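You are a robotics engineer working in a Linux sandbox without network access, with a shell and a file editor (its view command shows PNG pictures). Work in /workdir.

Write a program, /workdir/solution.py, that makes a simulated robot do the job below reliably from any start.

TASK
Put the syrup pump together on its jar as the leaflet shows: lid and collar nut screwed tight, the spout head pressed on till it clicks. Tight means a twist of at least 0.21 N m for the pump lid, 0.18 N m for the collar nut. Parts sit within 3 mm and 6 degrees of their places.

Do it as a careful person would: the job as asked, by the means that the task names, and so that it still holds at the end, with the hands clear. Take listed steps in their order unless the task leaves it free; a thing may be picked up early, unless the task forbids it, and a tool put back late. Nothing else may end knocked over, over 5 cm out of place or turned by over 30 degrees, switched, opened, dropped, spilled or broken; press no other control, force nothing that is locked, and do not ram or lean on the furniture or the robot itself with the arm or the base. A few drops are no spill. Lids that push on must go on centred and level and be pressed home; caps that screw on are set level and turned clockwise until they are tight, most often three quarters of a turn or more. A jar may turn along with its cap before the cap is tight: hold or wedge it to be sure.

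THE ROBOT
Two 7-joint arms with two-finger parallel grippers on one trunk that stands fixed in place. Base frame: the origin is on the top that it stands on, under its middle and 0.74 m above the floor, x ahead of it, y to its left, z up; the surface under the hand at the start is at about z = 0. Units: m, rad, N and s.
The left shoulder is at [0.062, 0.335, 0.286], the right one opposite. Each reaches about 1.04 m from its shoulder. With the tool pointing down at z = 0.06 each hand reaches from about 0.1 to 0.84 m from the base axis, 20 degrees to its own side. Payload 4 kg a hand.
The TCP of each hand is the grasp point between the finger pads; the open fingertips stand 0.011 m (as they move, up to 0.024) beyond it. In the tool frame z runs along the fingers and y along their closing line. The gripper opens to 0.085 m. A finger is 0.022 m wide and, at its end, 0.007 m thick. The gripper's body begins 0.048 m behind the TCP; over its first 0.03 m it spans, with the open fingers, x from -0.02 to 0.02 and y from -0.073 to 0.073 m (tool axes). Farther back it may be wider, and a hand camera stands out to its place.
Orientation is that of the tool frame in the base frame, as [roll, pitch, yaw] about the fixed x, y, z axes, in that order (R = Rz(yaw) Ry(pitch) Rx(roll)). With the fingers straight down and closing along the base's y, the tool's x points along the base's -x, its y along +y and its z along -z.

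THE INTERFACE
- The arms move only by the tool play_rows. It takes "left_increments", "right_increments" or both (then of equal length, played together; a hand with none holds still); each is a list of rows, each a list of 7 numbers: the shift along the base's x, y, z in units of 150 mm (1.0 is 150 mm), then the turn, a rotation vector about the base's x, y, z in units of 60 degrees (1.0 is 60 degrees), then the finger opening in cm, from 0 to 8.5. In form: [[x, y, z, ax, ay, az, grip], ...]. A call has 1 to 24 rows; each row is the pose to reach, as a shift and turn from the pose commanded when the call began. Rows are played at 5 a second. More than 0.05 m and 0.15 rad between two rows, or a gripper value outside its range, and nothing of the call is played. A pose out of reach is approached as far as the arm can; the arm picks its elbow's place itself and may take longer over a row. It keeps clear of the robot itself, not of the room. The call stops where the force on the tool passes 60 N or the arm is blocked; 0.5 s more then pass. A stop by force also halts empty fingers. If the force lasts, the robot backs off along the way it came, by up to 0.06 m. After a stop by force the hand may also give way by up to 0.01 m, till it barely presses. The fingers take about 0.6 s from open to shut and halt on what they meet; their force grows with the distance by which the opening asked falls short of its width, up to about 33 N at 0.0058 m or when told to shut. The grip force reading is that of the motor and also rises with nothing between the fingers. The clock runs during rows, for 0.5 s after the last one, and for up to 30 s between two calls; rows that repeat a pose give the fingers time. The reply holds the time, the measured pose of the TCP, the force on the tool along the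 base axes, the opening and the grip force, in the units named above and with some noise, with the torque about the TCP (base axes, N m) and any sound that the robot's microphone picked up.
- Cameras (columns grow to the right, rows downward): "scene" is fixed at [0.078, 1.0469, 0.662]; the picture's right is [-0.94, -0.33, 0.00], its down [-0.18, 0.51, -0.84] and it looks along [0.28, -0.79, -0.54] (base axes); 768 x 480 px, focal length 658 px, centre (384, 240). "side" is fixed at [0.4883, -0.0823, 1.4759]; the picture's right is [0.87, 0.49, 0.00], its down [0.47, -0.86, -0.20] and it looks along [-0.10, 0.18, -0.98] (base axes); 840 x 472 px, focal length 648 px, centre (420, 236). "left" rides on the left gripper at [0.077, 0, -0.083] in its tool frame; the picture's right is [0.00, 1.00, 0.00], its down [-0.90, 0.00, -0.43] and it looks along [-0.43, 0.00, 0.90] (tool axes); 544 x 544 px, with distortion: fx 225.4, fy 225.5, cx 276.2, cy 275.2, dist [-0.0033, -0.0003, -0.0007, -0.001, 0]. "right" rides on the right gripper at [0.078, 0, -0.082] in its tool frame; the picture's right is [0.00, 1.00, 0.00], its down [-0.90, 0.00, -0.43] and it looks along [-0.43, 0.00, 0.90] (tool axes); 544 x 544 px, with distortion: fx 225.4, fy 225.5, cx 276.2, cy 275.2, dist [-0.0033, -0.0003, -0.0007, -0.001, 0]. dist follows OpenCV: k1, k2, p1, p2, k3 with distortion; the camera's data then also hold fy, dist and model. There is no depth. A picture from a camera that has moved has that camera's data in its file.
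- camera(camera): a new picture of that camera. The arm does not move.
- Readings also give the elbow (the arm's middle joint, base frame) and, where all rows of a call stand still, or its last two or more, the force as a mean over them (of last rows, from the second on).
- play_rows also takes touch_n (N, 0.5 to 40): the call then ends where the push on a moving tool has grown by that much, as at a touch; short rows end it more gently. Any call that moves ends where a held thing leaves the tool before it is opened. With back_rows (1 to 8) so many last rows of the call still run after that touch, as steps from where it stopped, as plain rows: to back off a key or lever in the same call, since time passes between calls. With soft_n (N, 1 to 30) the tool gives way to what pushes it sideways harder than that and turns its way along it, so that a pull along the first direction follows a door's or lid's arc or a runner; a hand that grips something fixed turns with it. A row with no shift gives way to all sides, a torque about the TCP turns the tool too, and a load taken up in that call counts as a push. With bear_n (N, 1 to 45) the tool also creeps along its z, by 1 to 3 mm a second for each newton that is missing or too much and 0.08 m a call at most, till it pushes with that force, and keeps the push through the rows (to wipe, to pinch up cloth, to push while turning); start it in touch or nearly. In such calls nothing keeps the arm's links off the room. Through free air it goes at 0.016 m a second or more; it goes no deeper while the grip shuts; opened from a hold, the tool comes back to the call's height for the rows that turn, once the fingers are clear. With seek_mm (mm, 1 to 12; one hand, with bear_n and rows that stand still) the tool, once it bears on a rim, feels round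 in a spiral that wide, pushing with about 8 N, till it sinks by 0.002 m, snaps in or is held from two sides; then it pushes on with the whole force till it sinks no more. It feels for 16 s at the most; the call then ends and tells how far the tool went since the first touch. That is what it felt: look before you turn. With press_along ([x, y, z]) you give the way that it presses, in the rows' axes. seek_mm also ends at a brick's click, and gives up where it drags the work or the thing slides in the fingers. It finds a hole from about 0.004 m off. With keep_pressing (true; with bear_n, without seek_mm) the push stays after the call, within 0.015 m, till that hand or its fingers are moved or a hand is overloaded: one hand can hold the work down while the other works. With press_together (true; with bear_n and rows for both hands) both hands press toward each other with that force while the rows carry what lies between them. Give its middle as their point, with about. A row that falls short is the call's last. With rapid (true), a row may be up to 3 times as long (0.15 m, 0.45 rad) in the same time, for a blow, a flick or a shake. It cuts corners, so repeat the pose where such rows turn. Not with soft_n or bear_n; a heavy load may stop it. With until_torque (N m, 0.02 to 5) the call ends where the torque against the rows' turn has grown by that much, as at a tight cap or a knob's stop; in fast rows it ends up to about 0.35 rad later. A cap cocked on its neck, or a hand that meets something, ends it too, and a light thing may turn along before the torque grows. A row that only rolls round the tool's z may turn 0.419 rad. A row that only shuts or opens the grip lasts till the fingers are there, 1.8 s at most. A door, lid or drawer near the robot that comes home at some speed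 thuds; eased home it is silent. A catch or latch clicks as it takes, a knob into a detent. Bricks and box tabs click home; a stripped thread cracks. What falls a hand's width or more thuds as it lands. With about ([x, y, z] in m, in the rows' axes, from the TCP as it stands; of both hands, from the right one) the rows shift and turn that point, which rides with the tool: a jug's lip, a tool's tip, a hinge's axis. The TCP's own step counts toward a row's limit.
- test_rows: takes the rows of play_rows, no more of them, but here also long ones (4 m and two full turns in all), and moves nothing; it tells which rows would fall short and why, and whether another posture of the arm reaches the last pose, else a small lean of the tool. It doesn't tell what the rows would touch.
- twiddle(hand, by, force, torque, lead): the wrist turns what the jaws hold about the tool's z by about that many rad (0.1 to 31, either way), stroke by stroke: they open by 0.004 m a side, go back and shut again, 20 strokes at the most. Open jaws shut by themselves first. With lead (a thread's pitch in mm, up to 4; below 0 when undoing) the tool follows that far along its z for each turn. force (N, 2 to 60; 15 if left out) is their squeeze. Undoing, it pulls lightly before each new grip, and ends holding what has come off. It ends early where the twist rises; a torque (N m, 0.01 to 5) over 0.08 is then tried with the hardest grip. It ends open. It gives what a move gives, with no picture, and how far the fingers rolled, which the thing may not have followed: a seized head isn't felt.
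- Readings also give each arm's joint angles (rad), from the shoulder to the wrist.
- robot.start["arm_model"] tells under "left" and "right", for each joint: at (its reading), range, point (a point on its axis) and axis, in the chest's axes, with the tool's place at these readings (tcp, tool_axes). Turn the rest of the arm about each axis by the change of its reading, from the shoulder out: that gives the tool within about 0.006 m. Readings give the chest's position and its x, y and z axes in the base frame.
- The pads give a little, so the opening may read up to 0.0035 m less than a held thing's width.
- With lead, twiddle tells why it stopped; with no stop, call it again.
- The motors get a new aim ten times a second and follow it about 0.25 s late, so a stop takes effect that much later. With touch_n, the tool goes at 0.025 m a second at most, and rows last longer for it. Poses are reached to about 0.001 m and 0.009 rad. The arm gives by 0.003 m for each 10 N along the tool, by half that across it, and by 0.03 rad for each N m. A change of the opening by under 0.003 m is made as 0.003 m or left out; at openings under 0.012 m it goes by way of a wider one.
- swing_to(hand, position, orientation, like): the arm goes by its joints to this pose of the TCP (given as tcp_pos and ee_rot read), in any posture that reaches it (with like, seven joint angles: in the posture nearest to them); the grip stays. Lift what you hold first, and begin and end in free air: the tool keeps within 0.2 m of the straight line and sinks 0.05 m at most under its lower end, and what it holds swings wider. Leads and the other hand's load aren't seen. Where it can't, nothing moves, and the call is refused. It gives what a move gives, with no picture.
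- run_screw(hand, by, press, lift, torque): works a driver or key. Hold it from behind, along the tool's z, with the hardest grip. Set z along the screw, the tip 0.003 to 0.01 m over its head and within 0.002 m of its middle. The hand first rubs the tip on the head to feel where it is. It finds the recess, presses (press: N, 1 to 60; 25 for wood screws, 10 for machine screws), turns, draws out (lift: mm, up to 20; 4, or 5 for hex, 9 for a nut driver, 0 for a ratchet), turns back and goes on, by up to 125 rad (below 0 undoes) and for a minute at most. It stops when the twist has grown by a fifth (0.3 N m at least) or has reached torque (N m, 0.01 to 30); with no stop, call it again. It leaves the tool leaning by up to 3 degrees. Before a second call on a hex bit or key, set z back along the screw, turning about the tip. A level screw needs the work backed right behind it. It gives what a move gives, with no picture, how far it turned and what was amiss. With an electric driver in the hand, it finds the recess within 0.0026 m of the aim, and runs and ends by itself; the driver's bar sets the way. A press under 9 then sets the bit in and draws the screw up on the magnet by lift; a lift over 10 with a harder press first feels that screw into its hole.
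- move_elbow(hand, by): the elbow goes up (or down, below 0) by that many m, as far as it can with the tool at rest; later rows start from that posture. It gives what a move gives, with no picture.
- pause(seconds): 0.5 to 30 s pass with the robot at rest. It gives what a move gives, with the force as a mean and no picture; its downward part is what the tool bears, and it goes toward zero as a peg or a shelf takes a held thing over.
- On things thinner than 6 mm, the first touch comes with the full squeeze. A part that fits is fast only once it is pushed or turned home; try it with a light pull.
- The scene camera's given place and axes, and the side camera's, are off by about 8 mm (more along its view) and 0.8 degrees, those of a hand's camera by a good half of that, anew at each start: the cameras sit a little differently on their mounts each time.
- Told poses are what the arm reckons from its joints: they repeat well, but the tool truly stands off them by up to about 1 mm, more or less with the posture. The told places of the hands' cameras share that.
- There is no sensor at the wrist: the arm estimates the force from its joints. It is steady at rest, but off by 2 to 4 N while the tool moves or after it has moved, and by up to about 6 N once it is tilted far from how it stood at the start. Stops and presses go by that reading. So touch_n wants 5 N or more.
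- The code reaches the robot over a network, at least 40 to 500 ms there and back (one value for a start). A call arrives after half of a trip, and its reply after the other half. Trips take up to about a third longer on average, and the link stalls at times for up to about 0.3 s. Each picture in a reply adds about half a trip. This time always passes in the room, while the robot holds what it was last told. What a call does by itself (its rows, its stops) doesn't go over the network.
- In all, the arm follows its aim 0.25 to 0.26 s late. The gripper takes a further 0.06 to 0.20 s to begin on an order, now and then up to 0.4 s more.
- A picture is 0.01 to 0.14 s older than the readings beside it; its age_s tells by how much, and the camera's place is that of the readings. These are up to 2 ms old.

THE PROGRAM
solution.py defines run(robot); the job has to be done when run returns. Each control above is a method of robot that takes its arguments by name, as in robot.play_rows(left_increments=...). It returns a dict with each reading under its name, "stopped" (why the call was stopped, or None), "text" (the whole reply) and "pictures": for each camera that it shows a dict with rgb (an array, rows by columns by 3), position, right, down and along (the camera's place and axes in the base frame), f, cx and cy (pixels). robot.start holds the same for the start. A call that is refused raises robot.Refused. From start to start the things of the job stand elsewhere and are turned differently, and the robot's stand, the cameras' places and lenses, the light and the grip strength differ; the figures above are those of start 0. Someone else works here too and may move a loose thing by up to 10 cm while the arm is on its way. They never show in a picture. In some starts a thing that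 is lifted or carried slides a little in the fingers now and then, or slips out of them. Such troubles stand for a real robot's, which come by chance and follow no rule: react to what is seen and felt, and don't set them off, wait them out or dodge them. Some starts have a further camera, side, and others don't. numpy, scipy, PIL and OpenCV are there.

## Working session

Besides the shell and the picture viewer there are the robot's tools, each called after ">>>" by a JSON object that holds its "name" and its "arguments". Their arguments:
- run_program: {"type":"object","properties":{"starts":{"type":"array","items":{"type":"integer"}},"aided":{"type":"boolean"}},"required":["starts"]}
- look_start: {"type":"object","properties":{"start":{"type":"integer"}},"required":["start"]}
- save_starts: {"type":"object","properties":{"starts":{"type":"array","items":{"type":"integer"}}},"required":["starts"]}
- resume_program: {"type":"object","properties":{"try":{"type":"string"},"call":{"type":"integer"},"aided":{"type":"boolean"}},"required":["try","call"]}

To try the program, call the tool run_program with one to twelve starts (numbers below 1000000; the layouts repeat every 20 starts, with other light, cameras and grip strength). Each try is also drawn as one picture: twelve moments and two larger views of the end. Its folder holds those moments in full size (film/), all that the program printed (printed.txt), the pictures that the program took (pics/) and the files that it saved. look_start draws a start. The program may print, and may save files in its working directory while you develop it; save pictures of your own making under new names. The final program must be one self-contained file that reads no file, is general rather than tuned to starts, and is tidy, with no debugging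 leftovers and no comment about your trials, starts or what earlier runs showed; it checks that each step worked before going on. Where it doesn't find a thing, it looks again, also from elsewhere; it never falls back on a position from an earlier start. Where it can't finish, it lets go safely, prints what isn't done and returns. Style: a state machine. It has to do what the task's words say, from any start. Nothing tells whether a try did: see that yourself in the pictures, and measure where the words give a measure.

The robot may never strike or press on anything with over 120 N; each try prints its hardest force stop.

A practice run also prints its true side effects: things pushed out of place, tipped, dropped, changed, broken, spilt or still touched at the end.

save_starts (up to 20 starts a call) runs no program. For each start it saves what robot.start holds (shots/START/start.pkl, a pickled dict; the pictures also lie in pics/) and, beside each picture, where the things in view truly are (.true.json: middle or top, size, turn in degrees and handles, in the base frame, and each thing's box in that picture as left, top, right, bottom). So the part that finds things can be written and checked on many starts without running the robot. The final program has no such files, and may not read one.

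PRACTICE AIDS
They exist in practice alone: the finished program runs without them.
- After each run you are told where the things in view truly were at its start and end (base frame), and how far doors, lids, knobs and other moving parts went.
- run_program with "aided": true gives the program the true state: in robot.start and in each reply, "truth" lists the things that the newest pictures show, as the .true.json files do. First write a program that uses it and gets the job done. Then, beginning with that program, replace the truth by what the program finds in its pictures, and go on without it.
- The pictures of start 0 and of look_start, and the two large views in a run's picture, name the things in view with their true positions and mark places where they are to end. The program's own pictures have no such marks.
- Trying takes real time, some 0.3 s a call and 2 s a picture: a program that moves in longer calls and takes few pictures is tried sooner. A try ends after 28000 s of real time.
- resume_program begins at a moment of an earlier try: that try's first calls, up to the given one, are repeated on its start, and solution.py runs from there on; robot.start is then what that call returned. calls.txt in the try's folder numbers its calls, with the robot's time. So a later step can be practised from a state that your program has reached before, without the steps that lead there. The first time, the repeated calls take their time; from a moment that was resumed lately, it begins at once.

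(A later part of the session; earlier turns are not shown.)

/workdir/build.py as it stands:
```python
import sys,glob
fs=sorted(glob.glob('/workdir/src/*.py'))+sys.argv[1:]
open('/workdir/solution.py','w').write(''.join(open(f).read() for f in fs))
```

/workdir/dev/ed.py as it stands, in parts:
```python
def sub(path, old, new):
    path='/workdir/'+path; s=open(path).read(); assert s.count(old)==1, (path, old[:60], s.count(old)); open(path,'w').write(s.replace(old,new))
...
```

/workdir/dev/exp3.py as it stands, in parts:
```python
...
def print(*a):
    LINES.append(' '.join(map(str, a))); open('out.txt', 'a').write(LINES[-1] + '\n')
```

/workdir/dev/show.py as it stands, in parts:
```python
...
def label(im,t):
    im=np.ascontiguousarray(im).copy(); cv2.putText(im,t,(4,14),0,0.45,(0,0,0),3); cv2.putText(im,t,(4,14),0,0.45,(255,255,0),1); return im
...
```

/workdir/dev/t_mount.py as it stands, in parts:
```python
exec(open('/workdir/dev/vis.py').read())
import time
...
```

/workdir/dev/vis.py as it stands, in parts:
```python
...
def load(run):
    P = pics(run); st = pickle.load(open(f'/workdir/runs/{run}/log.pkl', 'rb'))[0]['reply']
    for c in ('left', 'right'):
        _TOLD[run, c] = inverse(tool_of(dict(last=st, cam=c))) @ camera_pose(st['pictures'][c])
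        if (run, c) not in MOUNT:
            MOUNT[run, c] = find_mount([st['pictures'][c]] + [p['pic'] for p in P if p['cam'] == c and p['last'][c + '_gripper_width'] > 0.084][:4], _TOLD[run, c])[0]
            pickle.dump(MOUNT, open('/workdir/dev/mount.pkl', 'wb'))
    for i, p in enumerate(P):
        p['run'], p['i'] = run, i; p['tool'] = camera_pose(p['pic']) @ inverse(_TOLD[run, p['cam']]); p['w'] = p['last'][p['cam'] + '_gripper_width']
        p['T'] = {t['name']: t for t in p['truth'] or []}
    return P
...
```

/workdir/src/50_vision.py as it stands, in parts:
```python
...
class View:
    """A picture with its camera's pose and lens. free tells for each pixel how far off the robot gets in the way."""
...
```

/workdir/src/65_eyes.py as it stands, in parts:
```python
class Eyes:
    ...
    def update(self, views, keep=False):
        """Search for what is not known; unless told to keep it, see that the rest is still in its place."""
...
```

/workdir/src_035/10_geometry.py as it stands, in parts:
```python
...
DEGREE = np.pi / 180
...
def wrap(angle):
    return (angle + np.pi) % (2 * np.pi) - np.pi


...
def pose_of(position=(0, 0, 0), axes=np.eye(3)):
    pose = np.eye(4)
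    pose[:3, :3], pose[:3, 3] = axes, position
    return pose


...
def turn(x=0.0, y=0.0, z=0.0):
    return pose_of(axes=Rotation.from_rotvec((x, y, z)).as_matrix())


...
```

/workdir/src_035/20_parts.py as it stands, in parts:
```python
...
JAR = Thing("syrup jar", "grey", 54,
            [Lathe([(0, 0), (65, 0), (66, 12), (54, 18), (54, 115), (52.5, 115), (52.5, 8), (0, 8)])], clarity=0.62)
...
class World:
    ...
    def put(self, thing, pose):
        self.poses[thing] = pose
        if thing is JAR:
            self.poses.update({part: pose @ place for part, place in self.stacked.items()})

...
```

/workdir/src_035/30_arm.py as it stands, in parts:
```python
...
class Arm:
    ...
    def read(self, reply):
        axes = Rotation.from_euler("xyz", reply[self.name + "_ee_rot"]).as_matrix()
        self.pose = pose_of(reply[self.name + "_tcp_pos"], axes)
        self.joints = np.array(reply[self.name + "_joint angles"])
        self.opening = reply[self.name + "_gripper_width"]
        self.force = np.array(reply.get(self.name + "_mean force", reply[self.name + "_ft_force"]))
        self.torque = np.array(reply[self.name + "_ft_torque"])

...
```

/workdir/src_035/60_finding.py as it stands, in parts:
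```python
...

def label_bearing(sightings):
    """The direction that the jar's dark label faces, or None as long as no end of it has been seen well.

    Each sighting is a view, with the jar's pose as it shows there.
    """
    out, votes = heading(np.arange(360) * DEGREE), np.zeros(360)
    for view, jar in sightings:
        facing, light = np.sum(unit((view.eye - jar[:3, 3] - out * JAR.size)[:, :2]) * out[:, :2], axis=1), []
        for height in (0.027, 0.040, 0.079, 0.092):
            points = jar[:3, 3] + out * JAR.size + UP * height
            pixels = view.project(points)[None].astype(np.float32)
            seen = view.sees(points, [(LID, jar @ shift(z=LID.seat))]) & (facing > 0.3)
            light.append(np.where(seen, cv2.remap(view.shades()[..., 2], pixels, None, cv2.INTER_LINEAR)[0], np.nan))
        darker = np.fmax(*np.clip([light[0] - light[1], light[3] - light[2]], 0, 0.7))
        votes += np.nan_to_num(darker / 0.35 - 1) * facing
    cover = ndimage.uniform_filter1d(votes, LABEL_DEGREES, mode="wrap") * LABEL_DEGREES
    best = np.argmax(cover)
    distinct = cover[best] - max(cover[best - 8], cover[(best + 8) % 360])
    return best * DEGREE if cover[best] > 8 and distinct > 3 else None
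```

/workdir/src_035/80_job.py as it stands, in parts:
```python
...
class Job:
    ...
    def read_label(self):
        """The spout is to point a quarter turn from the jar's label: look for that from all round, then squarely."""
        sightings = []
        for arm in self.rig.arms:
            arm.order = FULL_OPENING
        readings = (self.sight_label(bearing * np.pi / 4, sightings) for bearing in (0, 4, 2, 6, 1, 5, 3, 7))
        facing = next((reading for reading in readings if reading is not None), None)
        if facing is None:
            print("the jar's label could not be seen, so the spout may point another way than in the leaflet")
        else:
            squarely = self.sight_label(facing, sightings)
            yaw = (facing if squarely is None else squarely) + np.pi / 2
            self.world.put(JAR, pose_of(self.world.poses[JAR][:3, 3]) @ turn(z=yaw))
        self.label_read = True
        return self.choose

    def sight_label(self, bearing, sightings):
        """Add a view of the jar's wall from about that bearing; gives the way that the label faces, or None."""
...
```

>>> {"name": "run_program", "arguments": {"starts": [224,214,197,203,226,300,301,302,305,310,312,315], "aided": true}}

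```text
start 224: the program ran to its end; ended at 92 s after 40 calls; force stops 0; side effects: none; picture: runs/045_start224/film.png
truly, at the start (base frame, m): syrup jar middle [0.174, -0.012, 0.058], turned 79.0 degrees; pump barrel middle [0.293, -0.306, 0.014], turned -89.0 degrees; valve ball middle [0.215, -0.289, 0.007], turned 9.0 degrees; pump spring middle [0.252, -0.205, 0.023], turned -66.0 degrees; pump plunger middle [0.349, -0.206, 0.054], turned -93.0 degrees; guide bush middle [0.523, -0.121, 0.013], turned 121.0 degrees; portion ring middle [0.17, -0.171, 0.008], turned -82.0 degrees; pump lid middle [0.162, 0.194, 0.022], turned 85.0 degrees; collar nut middle [0.236, 0.385, 0.014], turned -131.0 degrees; spout head middle [0.413, 0.063, 0.013], turned -138.0 degrees; drain rack middle [0.351, -0.181, 0.027], turned -93.0 degrees; leaflet middle [0.461, 0.402, 0.133], turned -79.0 degrees
truly, at the end (base frame, m): syrup jar middle [0.174, -0.012, 0.058], turned 79.0 degrees; pump barrel middle [0.293, -0.306, 0.014], turned -89.0 degrees; valve ball middle [0.215, -0.289, 0.007], turned 9.0 degrees; pump spring middle [0.252, -0.205, 0.023], turned -66.0 degrees; pump plunger middle [0.349, -0.206, 0.054], turned -93.0 degrees; guide bush middle [0.523, -0.121, 0.013], turned 121.0 degrees; portion ring middle [0.17, -0.171, 0.008], turned -82.0 degrees; pump lid middle [0.162, 0.194, 0.022], turned 85.0 degrees; collar nut middle [0.236, 0.385, 0.014], turned -131.0 degrees; spout head middle [0.413, 0.063, 0.013], turned -138.0 degrees; drain rack middle [0.351, -0.181, 0.027], turned -93.0 degrees; leaflet middle [0.461, 0.402, 0.133], turned -79.0 degrees
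['first', 'square', 'end', 'end'] 79.0

start 214: the program ran to its end; ended at 97 s after 37 calls; force stops 0; side effects: none; picture: runs/045_start214/film.png
truly, at the start (base frame, m): syrup jar middle [0.171, 0.081, 0.058], turned 98.0 degrees; pump barrel middle [0.482, -0.011, 0.014], turned -170.0 degrees; valve ball middle [0.192, -0.025, 0.007], turned -128.0 degrees; pump spring middle [0.201, -0.107, 0.023], turned -161.0 degrees; pump plunger middle [0.451, -0.096, 0.054], turned -57.0 degrees; guide bush middle [0.273, -0.215, 0.013], turned 63.0 degrees; portion ring middle [0.44, -0.241, 0.008], turned 176.0 degrees; pump lid middle [0.337, 0.393, 0.022], turned 157.0 degrees; collar nut middle [0.205, 0.235, 0.014], turned 26.0 degrees; spout head middle [0.295, 0.18, 0.013], turned 101.0 degrees; drain rack middle [0.438, -0.074, 0.027], turned -57.0 degrees; leaflet middle [0.636, 0.44, 0.133], turned -92.0 degrees
truly, at the end (base frame, m): syrup jar middle [0.171, 0.081, 0.058], turned 98.0 degrees; pump barrel middle [0.482, -0.011, 0.014], turned -170.0 degrees; valve ball middle [0.192, -0.025, 0.007], turned -128.0 degrees; pump spring middle [0.201, -0.107, 0.023], turned -161.0 degrees; pump plunger middle [0.451, -0.096, 0.054], turned -57.0 degrees; guide bush middle [0.273, -0.215, 0.013], turned 63.0 degrees; portion ring middle [0.44, -0.241, 0.008], turned 176.0 degrees; pump lid middle [0.337, 0.393, 0.022], turned 157.0 degrees; collar nut middle [0.205, 0.235, 0.014], turned 26.0 degrees; spout head middle [0.295, 0.18, 0.013], turned 101.0 degrees; drain rack middle [0.438, -0.074, 0.027], turned -57.0 degrees
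['first', 'square', 'end', 'end'] 98.0

start 197: the program ran to its end; ended at 85 s after 37 calls; force stops 0; side effects: none; picture: runs/045_start197/film.png
truly, at the start (base frame, m): syrup jar middle [0.471, 0.139, 0.058], turned 170.0 degrees; pump barrel middle [0.327, 0.178, 0.014], turned -39.0 degrees; valve ball middle [0.473, -0.045, 0.007], turned 117.0 degrees; pump spring middle [0.153, -0.007, 0.023], turned -78.0 degrees; pump plunger middle [0.366, -0.095, 0.054], turned -92.0 degrees; guide bush middle [0.168, -0.082, 0.013], turned -132.0 degrees; portion ring middle [0.226, -0.177, 0.008], turned -40.0 degrees; pump lid middle [0.397, 0.358, 0.022], turned -95.0 degrees; collar nut middle [0.278, 0.318, 0.014], turned 55.0 degrees; spout head middle [0.092, 0.442, 0.013], turned 165.0 degrees; drain rack middle [0.367, -0.07, 0.027], turned -92.0 degrees; leaflet middle [0.615, 0.511, 0.133], turned -92.0 degrees
truly, at the end (base frame, m): syrup jar middle [0.471, 0.139, 0.058], turned 170.0 degrees; pump barrel middle [0.327, 0.178, 0.014], turned -39.0 degrees; valve ball middle [0.473, -0.045, 0.007], turned 117.0 degrees; pump spring middle [0.153, -0.007, 0.023], turned -78.0 degrees; pump plunger middle [0.366, -0.095, 0.054], turned -92.0 degrees; guide bush middle [0.168, -0.082, 0.013], turned -132.0 degrees; portion ring middle [0.226, -0.177, 0.008], turned -40.0 degrees; pump lid middle [0.397, 0.358, 0.022], turned -95.0 degrees; collar nut middle [0.278, 0.318, 0.014], turned 55.0 degrees; spout head middle [0.092, 0.442, 0.013], turned 165.0 degrees; leaflet middle [0.615, 0.511, 0.133], turned -92.0 degrees; drain rack middle [0.367, -0.07, 0.027], turned -92.0 degrees
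['first', 'square', 'end', 'end'] 170.0

start 203: the program ran to its end; ended at 94 s after 39 calls; force stops 0; side effects: none; picture: runs/045_start203/film.png
truly, at the start (base frame, m): syrup jar middle [0.49, -0.107, 0.058], turned 8.0 degrees; pump barrel middle [0.174, -0.17, 0.014], turned -80.0 degrees; pump spring middle [0.48, 0.006, 0.023], turned -69.0 degrees; pump plunger middle [0.171, -0.016, 0.054], turned 160.0 degrees; guide bush middle [0.472, 0.126, 0.013], turned 81.0 degrees; portion ring middle [0.33, 0.127, 0.008], turned 128.0 degrees; pump lid middle [0.7, -0.103, 0.022], turned 31.0 degrees; collar nut middle [0.589, 0.195, 0.014], turned 30.0 degrees; spout head middle [0.83, -0.029, 0.013], turned -75.0 degrees
truly, at the end (base frame, m): syrup jar middle [0.49, -0.107, 0.058], turned 8.0 degrees; pump barrel middle [0.174, -0.17, 0.014], turned -80.0 degrees; pump spring middle [0.48, 0.006, 0.023], turned -69.0 degrees; pump plunger middle [0.171, -0.016, 0.054], turned 160.0 degrees; guide bush middle [0.472, 0.126, 0.013], turned 81.0 degrees; portion ring middle [0.33, 0.127, 0.008], turned 128.0 degrees; pump lid middle [0.7, -0.103, 0.022], turned 31.0 degrees; collar nut middle [0.589, 0.195, 0.014], turned 30.0 degrees; spout head middle [0.83, -0.029, 0.013], turned -75.0 degrees; leaflet middle [0.796, -0.325, 0.133], turned 177.0 degrees
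['first', 'square', 'end', 'end'] 8.0

start 226: the program ran to its end; ended at 107 s after 44 calls; force stops 0; side effects: none; picture: runs/045_start226/film.png
truly, at the start (base frame, m): syrup jar middle [0.373, 0.082, 0.058], turned -80.0 degrees; pump barrel middle [0.434, -0.132, 0.016], turned -27.0 degrees; valve ball middle [0.431, -0.383, 0.007], turned 87.0 degrees; pump spring middle [0.489, -0.291, 0.023], turned 59.0 degrees; pump plunger middle [0.371, -0.21, 0.054], turned -91.0 degrees; guide bush middle [0.219, -0.306, 0.013], turned -83.0 degrees; portion ring middle [0.442, -0.273, 0.008], turned -125.0 degrees; pump lid middle [0.374, 0.304, 0.022], turned -87.0 degrees; collar nut middle [0.192, 0.177, 0.014], turned 124.0 degrees; spout head middle [0.194, 0.044, 0.013], turned -132.0 degrees; leaflet middle [0.629, 0.252, 0.133], turned -94.0 degrees; drain rack middle [0.372, -0.185, 0.027], turned -91.0 degrees
truly, at the end (base frame, m): syrup jar middle [0.373, 0.082, 0.058], turned -80.0 degrees; pump barrel middle [0.434, -0.132, 0.016], turned -27.0 degrees; valve ball middle [0.431, -0.383, 0.007], turned 87.0 degrees; pump spring middle [0.489, -0.291, 0.023], turned 59.0 degrees; pump plunger middle [0.371, -0.21, 0.054], turned -91.0 degrees; guide bush middle [0.219, -0.306, 0.013], turned -83.0 degrees; portion ring middle [0.442, -0.273, 0.008], turned -125.0 degrees; pump lid middle [0.374, 0.304, 0.022], turned -87.0 degrees; collar nut middle [0.192, 0.177, 0.014], turned 124.0 degrees; spout head middle [0.194, 0.044, 0.013], turned -132.0 degrees; drain rack middle [0.372, -0.185, 0.027], turned -91.0 degrees; leaflet middle [0.629, 0.252, 0.133], turned -94.0 degrees
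['first', 'first', 'square', 'end', 'end'] -80.0

start 300: the program ran to its end; ended at 120 s after 44 calls; force stops 0; side effects: none; picture: runs/045_start300/film.png
truly, at the start (base frame, m): syrup jar middle [0.421, 0.135, 0.058], turned -1.0 degrees; pump barrel middle [0.252, -0.164, 0.022], turned 13.0 degrees; valve ball middle [0.213, 0.24, 0.007], turned -9.0 degrees; pump spring middle [0.541, -0.06, 0.023], turned -37.0 degrees; pump plunger middle [0.301, -0.089, 0.054], turned -106.0 degrees; guide bush middle [0.357, 0.237, 0.013], turned 88.0 degrees; portion ring middle [0.303, 0.306, 0.008], turned -176.0 degrees; pump lid middle [0.447, 0.49, 0.022], turned -153.0 degrees; collar nut middle [0.232, 0.319, 0.014], turned -176.0 degrees; spout head middle [0.176, 0.153, 0.013], turned -60.0 degrees; drain rack middle [0.308, -0.065, 0.027], turned -106.0 degrees; leaflet middle [0.645, 0.49, 0.133], turned -91.0 degrees
truly, at the end (base frame, m): syrup jar middle [0.421, 0.135, 0.058], turned -1.0 degrees; pump barrel middle [0.252, -0.164, 0.022], turned 13.0 degrees; valve ball middle [0.213, 0.24, 0.007], turned -9.0 degrees; pump spring middle [0.541, -0.06, 0.023], turned -37.0 degrees; pump plunger middle [0.301, -0.089, 0.054], turned -106.0 degrees; guide bush middle [0.357, 0.237, 0.013], turned 88.0 degrees; portion ring middle [0.303, 0.306, 0.008], turned -176.0 degrees; pump lid middle [0.447, 0.49, 0.022], turned -153.0 degrees; collar nut middle [0.232, 0.319, 0.014], turned -176.0 degrees; spout head middle [0.176, 0.153, 0.013], turned -60.0 degrees; drain rack middle [0.308, -0.065, 0.027], turned -106.0 degrees
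['first', 'first', 'square', 'end', 'end'] -1.0

start 301: the program ran to its end; ended at 121 s after 43 calls; force stops 0; side effects: none; picture: runs/045_start301/film.png
truly, at the start (base frame, m): syrup jar middle [0.413, 0.131, 0.058], turned -116.0 degrees; pump barrel middle [0.251, -0.233, 0.016], turned 153.0 degrees; valve ball middle [0.172, 0.053, 0.007], turned 145.0 degrees; pump spring middle [0.269, 0.054, 0.023], turned -42.0 degrees; pump plunger middle [0.255, -0.145, 0.054], turned 155.0 degrees; guide bush middle [0.116, -0.2, 0.013], turned -56.0 degrees; portion ring middle [0.296, 0.003, 0.008], turned -2.0 degrees; pump lid middle [0.619, 0.045, 0.022], turned -53.0 degrees; collar nut middle [0.681, -0.132, 0.014], turned 79.0 degrees; spout head middle [0.799, 0.02, 0.013], turned 101.0 degrees; drain rack middle [0.277, -0.156, 0.027], turned 155.0 degrees; leaflet middle [0.665, -0.336, 0.133], turned 172.0 degrees
truly, at the end (base frame, m): syrup jar middle [0.413, 0.131, 0.058], turned -116.0 degrees; pump barrel middle [0.251, -0.233, 0.016], turned 153.0 degrees; valve ball middle [0.172, 0.053, 0.007], turned 145.0 degrees; pump spring middle [0.269, 0.054, 0.023], turned -42.0 degrees; pump plunger middle [0.255, -0.145, 0.054], turned 155.0 degrees; guide bush middle [0.116, -0.2, 0.013], turned -56.0 degrees; portion ring middle [0.296, 0.003, 0.008], turned -2.0 degrees; pump lid middle [0.619, 0.045, 0.022], turned -53.0 degrees; collar nut middle [0.681, -0.132, 0.014], turned 79.0 degrees; spout head middle [0.799, 0.02, 0.013], turned 101.0 degrees; drain rack middle [0.277, -0.156, 0.027], turned 155.0 degrees
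['first', 'first', 'square', 'end', 'end'] -116.0

start 302: the program ran to its end; ended at 103 s after 42 calls; force stops 0; side effects: none; picture: runs/045_start302/film.png
truly, at the start (base frame, m): syrup jar middle [0.484, 0.009, 0.058], turned -173.0 degrees; pump barrel middle [0.374, -0.157, 0.014], turned 127.0 degrees; valve ball middle [0.589, -0.192, 0.007], turned -43.0 degrees; pump spring middle [0.42, -0.2, 0.023], turned 19.0 degrees; pump plunger middle [0.216, -0.148, 0.054], turned -172.0 degrees; guide bush middle [0.081, 0.048, 0.013], turned 157.0 degrees; portion ring middle [0.308, -0.01, 0.008], turned 70.0 degrees; pump lid middle [0.725, -0.113, 0.022], turned -83.0 degrees; collar nut middle [0.593, 0.133, 0.014], turned -168.0 degrees; spout head middle [0.756, 0.004, 0.013], turned 1.0 degrees; leaflet middle [0.761, -0.334, 0.133], turned -176.0 degrees; drain rack middle [0.241, -0.144, 0.027], turned -172.0 degrees
truly, at the end (base frame, m): syrup jar middle [0.484, 0.009, 0.058], turned -173.0 degrees; pump barrel middle [0.374, -0.157, 0.014], turned 127.0 degrees; valve ball middle [0.589, -0.192, 0.007], turned -43.0 degrees; pump spring middle [0.42, -0.2, 0.023], turned 19.0 degrees; pump plunger middle [0.216, -0.148, 0.054], turned -172.0 degrees; guide bush middle [0.081, 0.048, 0.013], turned 157.0 degrees; portion ring middle [0.308, -0.01, 0.008], turned 70.0 degrees; pump lid middle [0.725, -0.113, 0.022], turned -83.0 degrees; collar nut middle [0.593, 0.133, 0.014], turned -168.0 degrees; spout head middle [0.756, 0.004, 0.013], turned 1.0 degrees; drain rack middle [0.241, -0.144, 0.027], turned -172.0 degrees
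['first', 'first', 'square', 'end', 'end'] -173.0

start 305: the program ran to its end; ended at 115 s after 42 calls; force stops 0; side effects: none; picture: runs/045_start305/film.png
truly, at the start (base frame, m): syrup jar middle [0.195, 0.096, 0.058], turned -156.0 degrees; pump barrel middle [0.511, -0.142, 0.014], turned 105.0 degrees; valve ball middle [0.289, 0.229, 0.007], turned -61.0 degrees; pump spring middle [0.407, 0.169, 0.023], turned -105.0 degrees; pump plunger middle [0.449, -0.008, 0.054], turned -93.0 degrees; guide bush middle [0.277, -0.033, 0.013], turned -28.0 degrees; portion ring middle [0.28, -0.107, 0.008], turned -22.0 degrees; pump lid middle [0.302, 0.368, 0.022], turned 88.0 degrees; collar nut middle [0.219, 0.25, 0.014], turned -27.0 degrees; spout head middle [0.131, 0.532, 0.013], turned 34.0 degrees; leaflet middle [0.565, 0.4, 0.133], turned -92.0 degrees; drain rack middle [0.45, 0.016, 0.027], turned -93.0 degrees
truly, at the end (base frame, m): syrup jar middle [0.195, 0.096, 0.058], turned -156.0 degrees; pump barrel middle [0.511, -0.142, 0.014], turned 105.0 degrees; valve ball middle [0.289, 0.229, 0.007], turned -61.0 degrees; pump spring middle [0.407, 0.169, 0.023], turned -105.0 degrees; pump plunger middle [0.449, -0.008, 0.054], turned -93.0 degrees; guide bush middle [0.277, -0.033, 0.013], turned -28.0 degrees; portion ring middle [0.28, -0.107, 0.008], turned -22.0 degrees; pump lid middle [0.302, 0.368, 0.022], turned 88.0 degrees; collar nut middle [0.219, 0.25, 0.014], turned -27.0 degrees; spout head middle [0.131, 0.532, 0.013], turned 34.0 degrees
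['first', 'first', 'square', 'end', 'end'] -156.0

start 310: the program ran to its end; ended at 86 s after 36 calls; force stops 0; side effects: none; picture: runs/045_start310/film.png
truly, at the start (base frame, m): syrup jar middle [0.352, 0.223, 0.058], turned 91.0 degrees; pump barrel middle [0.146, -0.002, 0.014], turned -89.0 degrees; valve ball middle [0.343, -0.238, 0.007], turned 65.0 degrees; pump spring middle [0.18, 0.115, 0.023], turned -78.0 degrees; pump plunger middle [0.309, -0.031, 0.054], turned -105.0 degrees; guide bush middle [0.539, 0.086, 0.013], turned 104.0 degrees; portion ring middle [0.27, -0.157, 0.008], turned -136.0 degrees; pump lid middle [0.347, 0.384, 0.022], turned 83.0 degrees; collar nut middle [0.194, 0.225, 0.014], turned 11.0 degrees; spout head middle [0.152, 0.451, 0.013], turned -132.0 degrees; leaflet middle [0.541, 0.367, 0.133], turned -90.0 degrees; drain rack middle [0.315, -0.007, 0.027], turned -105.0 degrees
truly, at the end (base frame, m): syrup jar middle [0.352, 0.223, 0.058], turned 91.0 degrees; pump barrel middle [0.146, -0.002, 0.014], turned -89.0 degrees; valve ball middle [0.343, -0.238, 0.007], turned 65.0 degrees; pump spring middle [0.18, 0.115, 0.023], turned -78.0 degrees; pump plunger middle [0.309, -0.031, 0.054], turned -105.0 degrees; guide bush middle [0.539, 0.086, 0.013], turned 104.0 degrees; portion ring middle [0.27, -0.157, 0.008], turned -136.0 degrees; pump lid middle [0.347, 0.384, 0.022], turned 83.0 degrees; collar nut middle [0.194, 0.225, 0.014], turned 11.0 degrees; spout head middle [0.152, 0.451, 0.013], turned -132.0 degrees; leaflet middle [0.541, 0.367, 0.133], turned -90.0 degrees; drain rack middle [0.315, -0.007, 0.027], turned -105.0 degrees
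['first', 'square', 'end', 'end'] 91.0

start 312: the program crashed; ended at 92 s after 36 calls; force stops 0; side effects: none; picture: runs/045_start312/film.png
truly, at the start (base frame, m): syrup jar middle [0.448, -0.124, 0.058], turned 80.0 degrees; pump barrel middle [0.257, -0.122, 0.016], turned -2.0 degrees; valve ball middle [0.247, -0.03, 0.015], turned 36.0 degrees; pump spring middle [0.392, 0.19, 0.023], turned -53.0 degrees; pump plunger middle [0.225, -0.08, 0.054], turned -144.0 degrees; guide bush middle [0.621, -0.039, 0.013], turned -103.0 degrees; portion ring middle [0.517, 0.127, 0.008], turned 164.0 degrees; pump lid middle [0.736, -0.102, 0.022], turned 69.0 degrees; collar nut middle [0.421, 0.04, 0.014], turned -56.0 degrees; spout head middle [0.549, 0.219, 0.013], turned 13.0 degrees; leaflet middle [0.623, -0.339, 0.133], turned -177.0 degrees; drain rack middle [0.245, -0.065, 0.027], turned -144.0 degrees
truly, at the end (base frame, m): syrup jar middle [0.523, -0.159, 0.058], turned 82.0 degrees; pump barrel middle [0.257, -0.122, 0.016], turned -2.0 degrees; valve ball middle [0.247, -0.03, 0.015], turned 36.0 degrees; pump spring middle [0.392, 0.19, 0.023], turned -53.0 degrees; pump plunger middle [0.225, -0.08, 0.054], turned -144.0 degrees; guide bush middle [0.621, -0.039, 0.013], turned -103.0 degrees; portion ring middle [0.517, 0.127, 0.008], turned 164.0 degrees; pump lid middle [0.736, -0.102, 0.022], turned 69.0 degrees; collar nut middle [0.421, 0.04, 0.014], turned -56.0 degrees; spout head middle [0.549, 0.219, 0.013], turned 13.0 degrees; drain rack middle [0.245, -0.065, 0.027], turned -144.0 degrees; leaflet middle [0.623, -0.339, 0.133], turned -177.0 degrees
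Traceback (most recent call last):
  File "solution.py", line 2406, in run
    facing = next((r for r in (tall(b * np.pi / 4) for b in (0, 4, 2, 6, 1, 5, 3, 7)) if r is not None), None)
  File "solution.py", line 2406, in <genexpr>
    facing = next((r for r in (tall(b * np.pi / 4) for b in (0, 4, 2, 6, 1, 5, 3, 7)) if r is not None), None)
                              ^^^^^^^^^^^^^^^^^^^^^^^^^^^^^^^^^^^^^^^^^^^^^^^^^^^^^^^
  File "solution.py", line 2406, in <genexpr>
    facing = next((r for r in (tall(b * np.pi / 4) for b in (0, 4, 2, 6, 1, 5, 3, 7)) if r is not None), None)
                               ~~~~^^^^^^^^^^^^^^^
  File "solution.py", line 2405, in <lambda>
    tall = lambda b: job.sight_label(b, S)
                     ~~~~~~~~~~~~~~~^^^^^^
  File "solution.py", line 1916, in sight_label
    self.confirm(JAR, [view])
    ~~~~~~~~~~~~^^^^^^^^^^^^^
  File "solution.py", line 1926, in confirm
    raise Setback(f"the {thing.name} is not where it was")
<run_path>.Setback: the syrup jar is not where it was

start 315: the program ran to its end; ended at 98 s after 38 calls; force stops 0; side effects: none; picture: runs/045_start315/film.png
truly, at the start (base frame, m): syrup jar middle [0.265, 0.141, 0.058], turned 114.0 degrees; pump barrel middle [0.275, -0.241, 0.014], turned -91.0 degrees; valve ball middle [0.239, -0.18, 0.007], turned 149.0 degrees; pump spring middle [0.254, 0.005, 0.023], turned 11.0 degrees; pump plunger middle [0.347, -0.146, 0.054], turned -91.0 degrees; guide bush middle [0.425, 0.015, 0.013], turned 78.0 degrees; portion ring middle [0.21, -0.059, 0.008], turned -70.0 degrees; pump lid middle [0.319, 0.351, 0.022], turned -107.0 degrees; collar nut middle [0.114, 0.129, 0.014], turned 116.0 degrees; spout head middle [0.177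, 0.345, 0.013], turned 32.0 degrees; leaflet middle [0.546, 0.347, 0.133], turned -87.0 degrees; drain rack middle [0.348, -0.121, 0.027], turned -91.0 degrees
truly, at the end (base frame, m): syrup jar middle [0.265, 0.141, 0.058], turned 114.0 degrees; pump barrel middle [0.275, -0.241, 0.014], turned -91.0 degrees; valve ball middle [0.239, -0.18, 0.007], turned 149.0 degrees; pump spring middle [0.254, 0.005, 0.023], turned 11.0 degrees; pump plunger middle [0.347, -0.146, 0.054], turned -91.0 degrees; guide bush middle [0.425, 0.015, 0.013], turned 78.0 degrees; portion ring middle [0.21, -0.059, 0.008], turned -70.0 degrees; pump lid middle [0.319, 0.351, 0.022], turned -107.0 degrees; collar nut middle [0.114, 0.129, 0.014], turned 116.0 degrees; spout head middle [0.177, 0.345, 0.013], turned 32.0 degrees; leaflet middle [0.546, 0.347, 0.133], turned -87.0 degrees
['first', 'square', 'end', 'end'] 114.0
```

```bash
cd /workdir && export OMP_NUM_THREADS=1 && python3 build.py >/dev/null; sed -i 's/\[:4\], _TOLD\[run, c\])\[0\]/[:4], _TOLD[run, c])/' dev/vis.py; cat > dev/t_label6.py <<'E'
exec(open('/workdir/dev/vis.py').read())
import inspect
src = open('/workdir/src/60_finding.py').read(); src = src[src.index('def label_bearing'):]
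exec(src.replace('def label_bearing', 'def smooth').replace('best = np.argmax(cover)', 'best = np.argmax(ndimage.gaussian_filter1d(cover, 2, mode="wrap"))'))
E = []
for f in sorted(glob.glob('/workdir/runs/045_*/label.pkl')):
    d = pickle.load(open(f, 'rb')); S = []
    for dd, p in d['S']: v = View.__new__(View); v.__dict__.update(dd); S.append((v, p))
    row = []
    for fn in (label_bearing, smooth):
        for use in (('first', 'square'), ('first', 'end'), ('first', 'square', 'end'), ('end',)):
            r = fn([s for s, k in zip(S, d['kinds']) if k in use]); row.append(np.nan if r is None else wrap(r + np.pi / 2 - d['truth']['yaw'] * DEGREE) / DEGREE)
    E.append(row); print(f.split('/')[-2], np.round(row), [round(wrap(np.arctan2(*(v.eye - p[:3, 3])[1::-1]) + np.pi / 2 - d['truth']['yaw'] * DEGREE) / DEGREE) for v, p in S])
print('rms', np.sqrt(np.nanmean(np.square(E), axis=0)), 'mean', np.nanmean(E, axis=0))
E
python3 dev/t_label6.py
```

```text
045_start197 [2. 1. 1. 1. 2. 1. 1. 1.] [-81, 1, -45, 30]
045_start203 [-1.  0.  0.  0. -1.  0.  0.  0.] [81, -2, -31, 43]
045_start214 [-1. -1. -1. -1. -1. -1. -1. -1.] [-7, 1, -28, 46]
045_start224 [1. 0. 0. 0. 1. 0. 0. 0.] [11, 2, -44, 47]
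045_start226 [-2. -1. -1. -1. -2. -1. -1. -1.] [170, -10, -2, -31, 44]
045_start300 [0. 0. 0. 0. 0. 0. 0. 0.] [92, -89, 1, -44, 47]
045_start301 [1. 1. 1. 0. 1. 1. 1. 0.] [-154, 25, 18, -45, 46]
045_start302 [0. 1. 1. 1. 0. 1. 1. 1.] [-98, 82, -1, -46, 28]
045_start305 [0. 0. 0. 0. 0. 0. 0. 0.] [-114, 66, -17, -46, 45]
045_start310 [0. 0. 0. 0. 0. 0. 0. 0.] [-1, -1, -46, 45]
045_start315 [0. 0. 0. 0. 0. 0. 0. 0.] [-24, 0, -46, 46]
rms [1.04 0.67 0.67 0.6  1.04 0.67 0.67 0.6 ] mean [0.   0.09 0.09 0.   0.   0.09 0.09 0.  ]
```

```bash
cd /workdir && export OMP_NUM_THREADS=1 && python3 - <<'E'
exec(open('dev/ed.py').read())
sub('src/80_job.py','''look for that from all round, then squarely."""''','''look for that from all round, then at its ends."""''')
sub('src/80_job.py','''            squarely = self.sight_label(facing, sightings)
            yaw = (facing if squarely is None else squarely) + np.pi / 2
            self.world.put(JAR, pose_of(self.world.poses[JAR][:3, 3]) @ turn(z=yaw))
''','''            for bearing in (facing - 0.8, facing + 0.8):
                reading = self.sight_label(bearing, sightings)
                facing = facing if reading is None else reading
            self.world.put(JAR, pose_of(self.world.poses[JAR][:3, 3]) @ turn(z=facing + np.pi / 2))
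''')
E
awk 'length>120' src/*.py; sed -n '/def read_label/,/return self.choose/p' src/80_job.py; (python3 dev/t_carry.py 0 2 4 6 8 10 12 14 16 18 > /tmp/m0.txt 2>&1 & python3 dev/t_carry.py 1 3 5 7 9 11 13 15 17 19 > /tmp/m1.txt 2>&1; wait); cat /tmp/m0.txt /tmp/m1.txt | cut -c1-150 | grep -v "^the pump is put" ; cat /tmp/m0.txt /tmp/m1.txt | grep -c "^the pump is put"
```

```text
    def read_label(self):
        """The spout is to point a quarter turn from the jar's label: look for that from all round, then at its ends."""
        sightings = []
        for arm in self.rig.arms:
            arm.order = FULL_OPENING
        readings = (self.sight_label(bearing * np.pi / 4, sightings) for bearing in (0, 4, 2, 6, 1, 5, 3, 7))
        facing = next((reading for reading in readings if reading is not None), None)
        if facing is None:
            print("the jar's label could not be seen, so the spout may point another way than in the leaflet")
        else:
            for bearing in (facing - 0.8, facing + 0.8):
                reading = self.sight_label(bearing, sightings)
                facing = facing if reading is None else reading
            self.world.put(JAR, pose_of(self.world.poses[JAR][:3, 3]) @ turn(z=facing + np.pi / 2))
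        self.label_read = True
        return self.choose
0 clock 522 cpu 40 rows 115 mean 0.129 sum 14.8 over .26: 0 lsw 0 (0.0005, 'insert valve ball') (0.0625, 'insert pump barrel')
2 clock 520 cpu 41 rows 130 mean 0.142 sum 18.5 over .26: 4 lsw 0 (0.0005, 'insert valve ball') (-0.0193, 'survey pump lid')
     align guide bush (guide bush) rows 21 max 0.29 mean 0.20 swing 0 dist 0.47 rot 2.09 q7 -0.2 -> -1.1 bear 1.0 q [ 1.4  0.7 -0.2  1.8  0.1  0.9 -0.
4 clock 533 cpu 45 rows 139 mean 0.111 sum 15.4 over .26: 0 lsw 0 (0.0005, 'insert pump spring') (0.063, 'set_down pump barrel')
6 clock 531 cpu 39 rows 118 mean 0.123 sum 14.5 over .26: 0 lsw 0 (0.0005, 'insert valve ball') (0.0615, 'approach valve ball')
8 clock 518 cpu 39 rows 127 mean 0.149 sum 19.0 over .26: 0 lsw 0 (0.0005, 'insert pump spring') (0.0538, 'approach pump barrel')
     align pump barrel (pump barrel) rows 35 max 0.21 mean 0.18 swing 0 dist 0.48 rot 2.12 q7 -0.6 -> 2.0 
10 clock 544 cpu 40 rows 152 mean 0.110 sum 16.7 over .26: 0 lsw 0 (0.0005, 'insert pump spring') (0.0376, 'set_down pump barrel')
     set_down pump barrel (pump barrel) rows 16 max 0.16 mean 0.10 swing 0 dist 0.40 rot 0.51 q7 -1.3 -> -0.2 
12 clock 514 cpu 44 rows 111 mean 0.133 sum 14.8 over .26: 0 lsw 0 (0.0005, 'insert valve ball') (0.0076, 'survey pump lid')
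14 clock 509 cpu 41 rows 111 mean 0.129 sum 14.3 over .26: 0 lsw 0 (0.0006, 'insert valve ball') (0.0359, 'read_label spout head')
16 clock 514 cpu 42 rows 124 mean 0.159 sum 19.7 over .26: 8 lsw 0 (0.0005, 'insert pump spring') (0.0168, 'align spout head')
     align spout head (spout head) rows 27 max 0.30 mean 0.24 swing 0 dist 0.47 rot 2.83 q7 0.4 -> -1.9 bear 1.0 q [ 1.2  1.1 -0.3  0.9  0.2  0.9  0.4
18 clock 547 cpu 48 rows 154 mean 0.111 sum 17.1 over .26: 0 lsw 0 (0.0005, 'insert valve ball') (0.0567, 'grip spout head')
1 clock 542 cpu 50 rows 145 mean 0.116 sum 16.9 over .26: 0 lsw 0 (0.0005, 'insert valve ball') (-0.0328, 'survey pump lid')
3 clock 578 cpu 57 rows 158 mean 0.103 sum 16.3 over .26: 0 lsw 0 (0.0005, 'insert valve ball') (0.0137, 'check_bore valve ball')
5 clock 538 cpu 37 rows 124 mean 0.122 sum 15.2 over .26: 0 lsw 0 (0.0005, 'insert valve ball') (0.0232, 'approach pump barrel')
     align spout head (spout head) rows 27 max 0.24 mean 0.10 swing 0 dist 0.49 rot 2.97 q7 0.9 -> 0.8 
7 clock 540 cpu 42 rows 133 mean 0.128 sum 17.1 over .26: 0 lsw 1 (0.0005, 'insert valve ball') (0.0431, 'approach valve ball')
     align pump barrel (pump barrel) rows 7 max 0.24 mean 0.16 swing 1 dist 0.30 rot 1.53 q7 -2.7 -> -2.8 bear 1.6 q [ 0.6  0.6 -0.3  2.2  0.3  0.2 -2
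9 clock 522 cpu 43 rows 113 mean 0.136 sum 15.4 over .26: 0 lsw 0 (0.0005, 'insert pump spring') (0.015, 'align pump barrel')
11 clock 539 cpu 40 rows 130 mean 0.148 sum 19.2 over .26: 0 lsw 0 (0.0006, 'insert valve ball') (0.0221, 'approach spout head')
     align pump barrel (pump barrel) rows 29 max 0.24 mean 0.19 swing 0 dist 0.37 rot 3.02 q7 -0.6 -> 2.2 
13 clock 538 cpu 43 rows 118 mean 0.139 sum 16.4 over .26: 0 lsw 0 (0.0005, 'insert valve ball') (-0.0073, 'survey pump lid')
15 clock 536 cpu 53 rows 184 mean 0.125 sum 23.0 over .26: 6 lsw 0 (0.0003, 'set_down spout head') (0.0612, 'grip collar nut')
     set_down spout head (spout head) rows 31 max 0.30 mean 0.22 swing 0 dist 0.50 rot 2.65 q7 -2.8 -> -2.3 bear 1.0 q [ 0.2  0.8  0.4  2.3 -0.3  0.9 
17 clock 540 cpu 48 rows 156 mean 0.107 sum 16.7 over .26: 0 lsw 0 (0.0005, 'insert valve ball') (0.0616, 'approach valve ball')
19 clock 516 cpu 47 rows 113 mean 0.156 sum 17.6 over .26: 7 lsw 0 (0.001, 'grip portion ring') (0.0113, 'approach spout head')
     align spout head (spout head) rows 22 max 0.30 mean 0.23 swing 0 dist 0.37 rot 2.13 q7 1.7 -> 0.7 bear 1.0 q [ 1.3  0.9 -0.6  1.7  1.   0.8  1.7]
20
```

```bash
cd /workdir && python3 build.py && rm -rf src_036 && cp -r src src_036 && md5sum solution.py
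```

```text
50334c293d745d368bd645e1dedbdc11  solution.py
```

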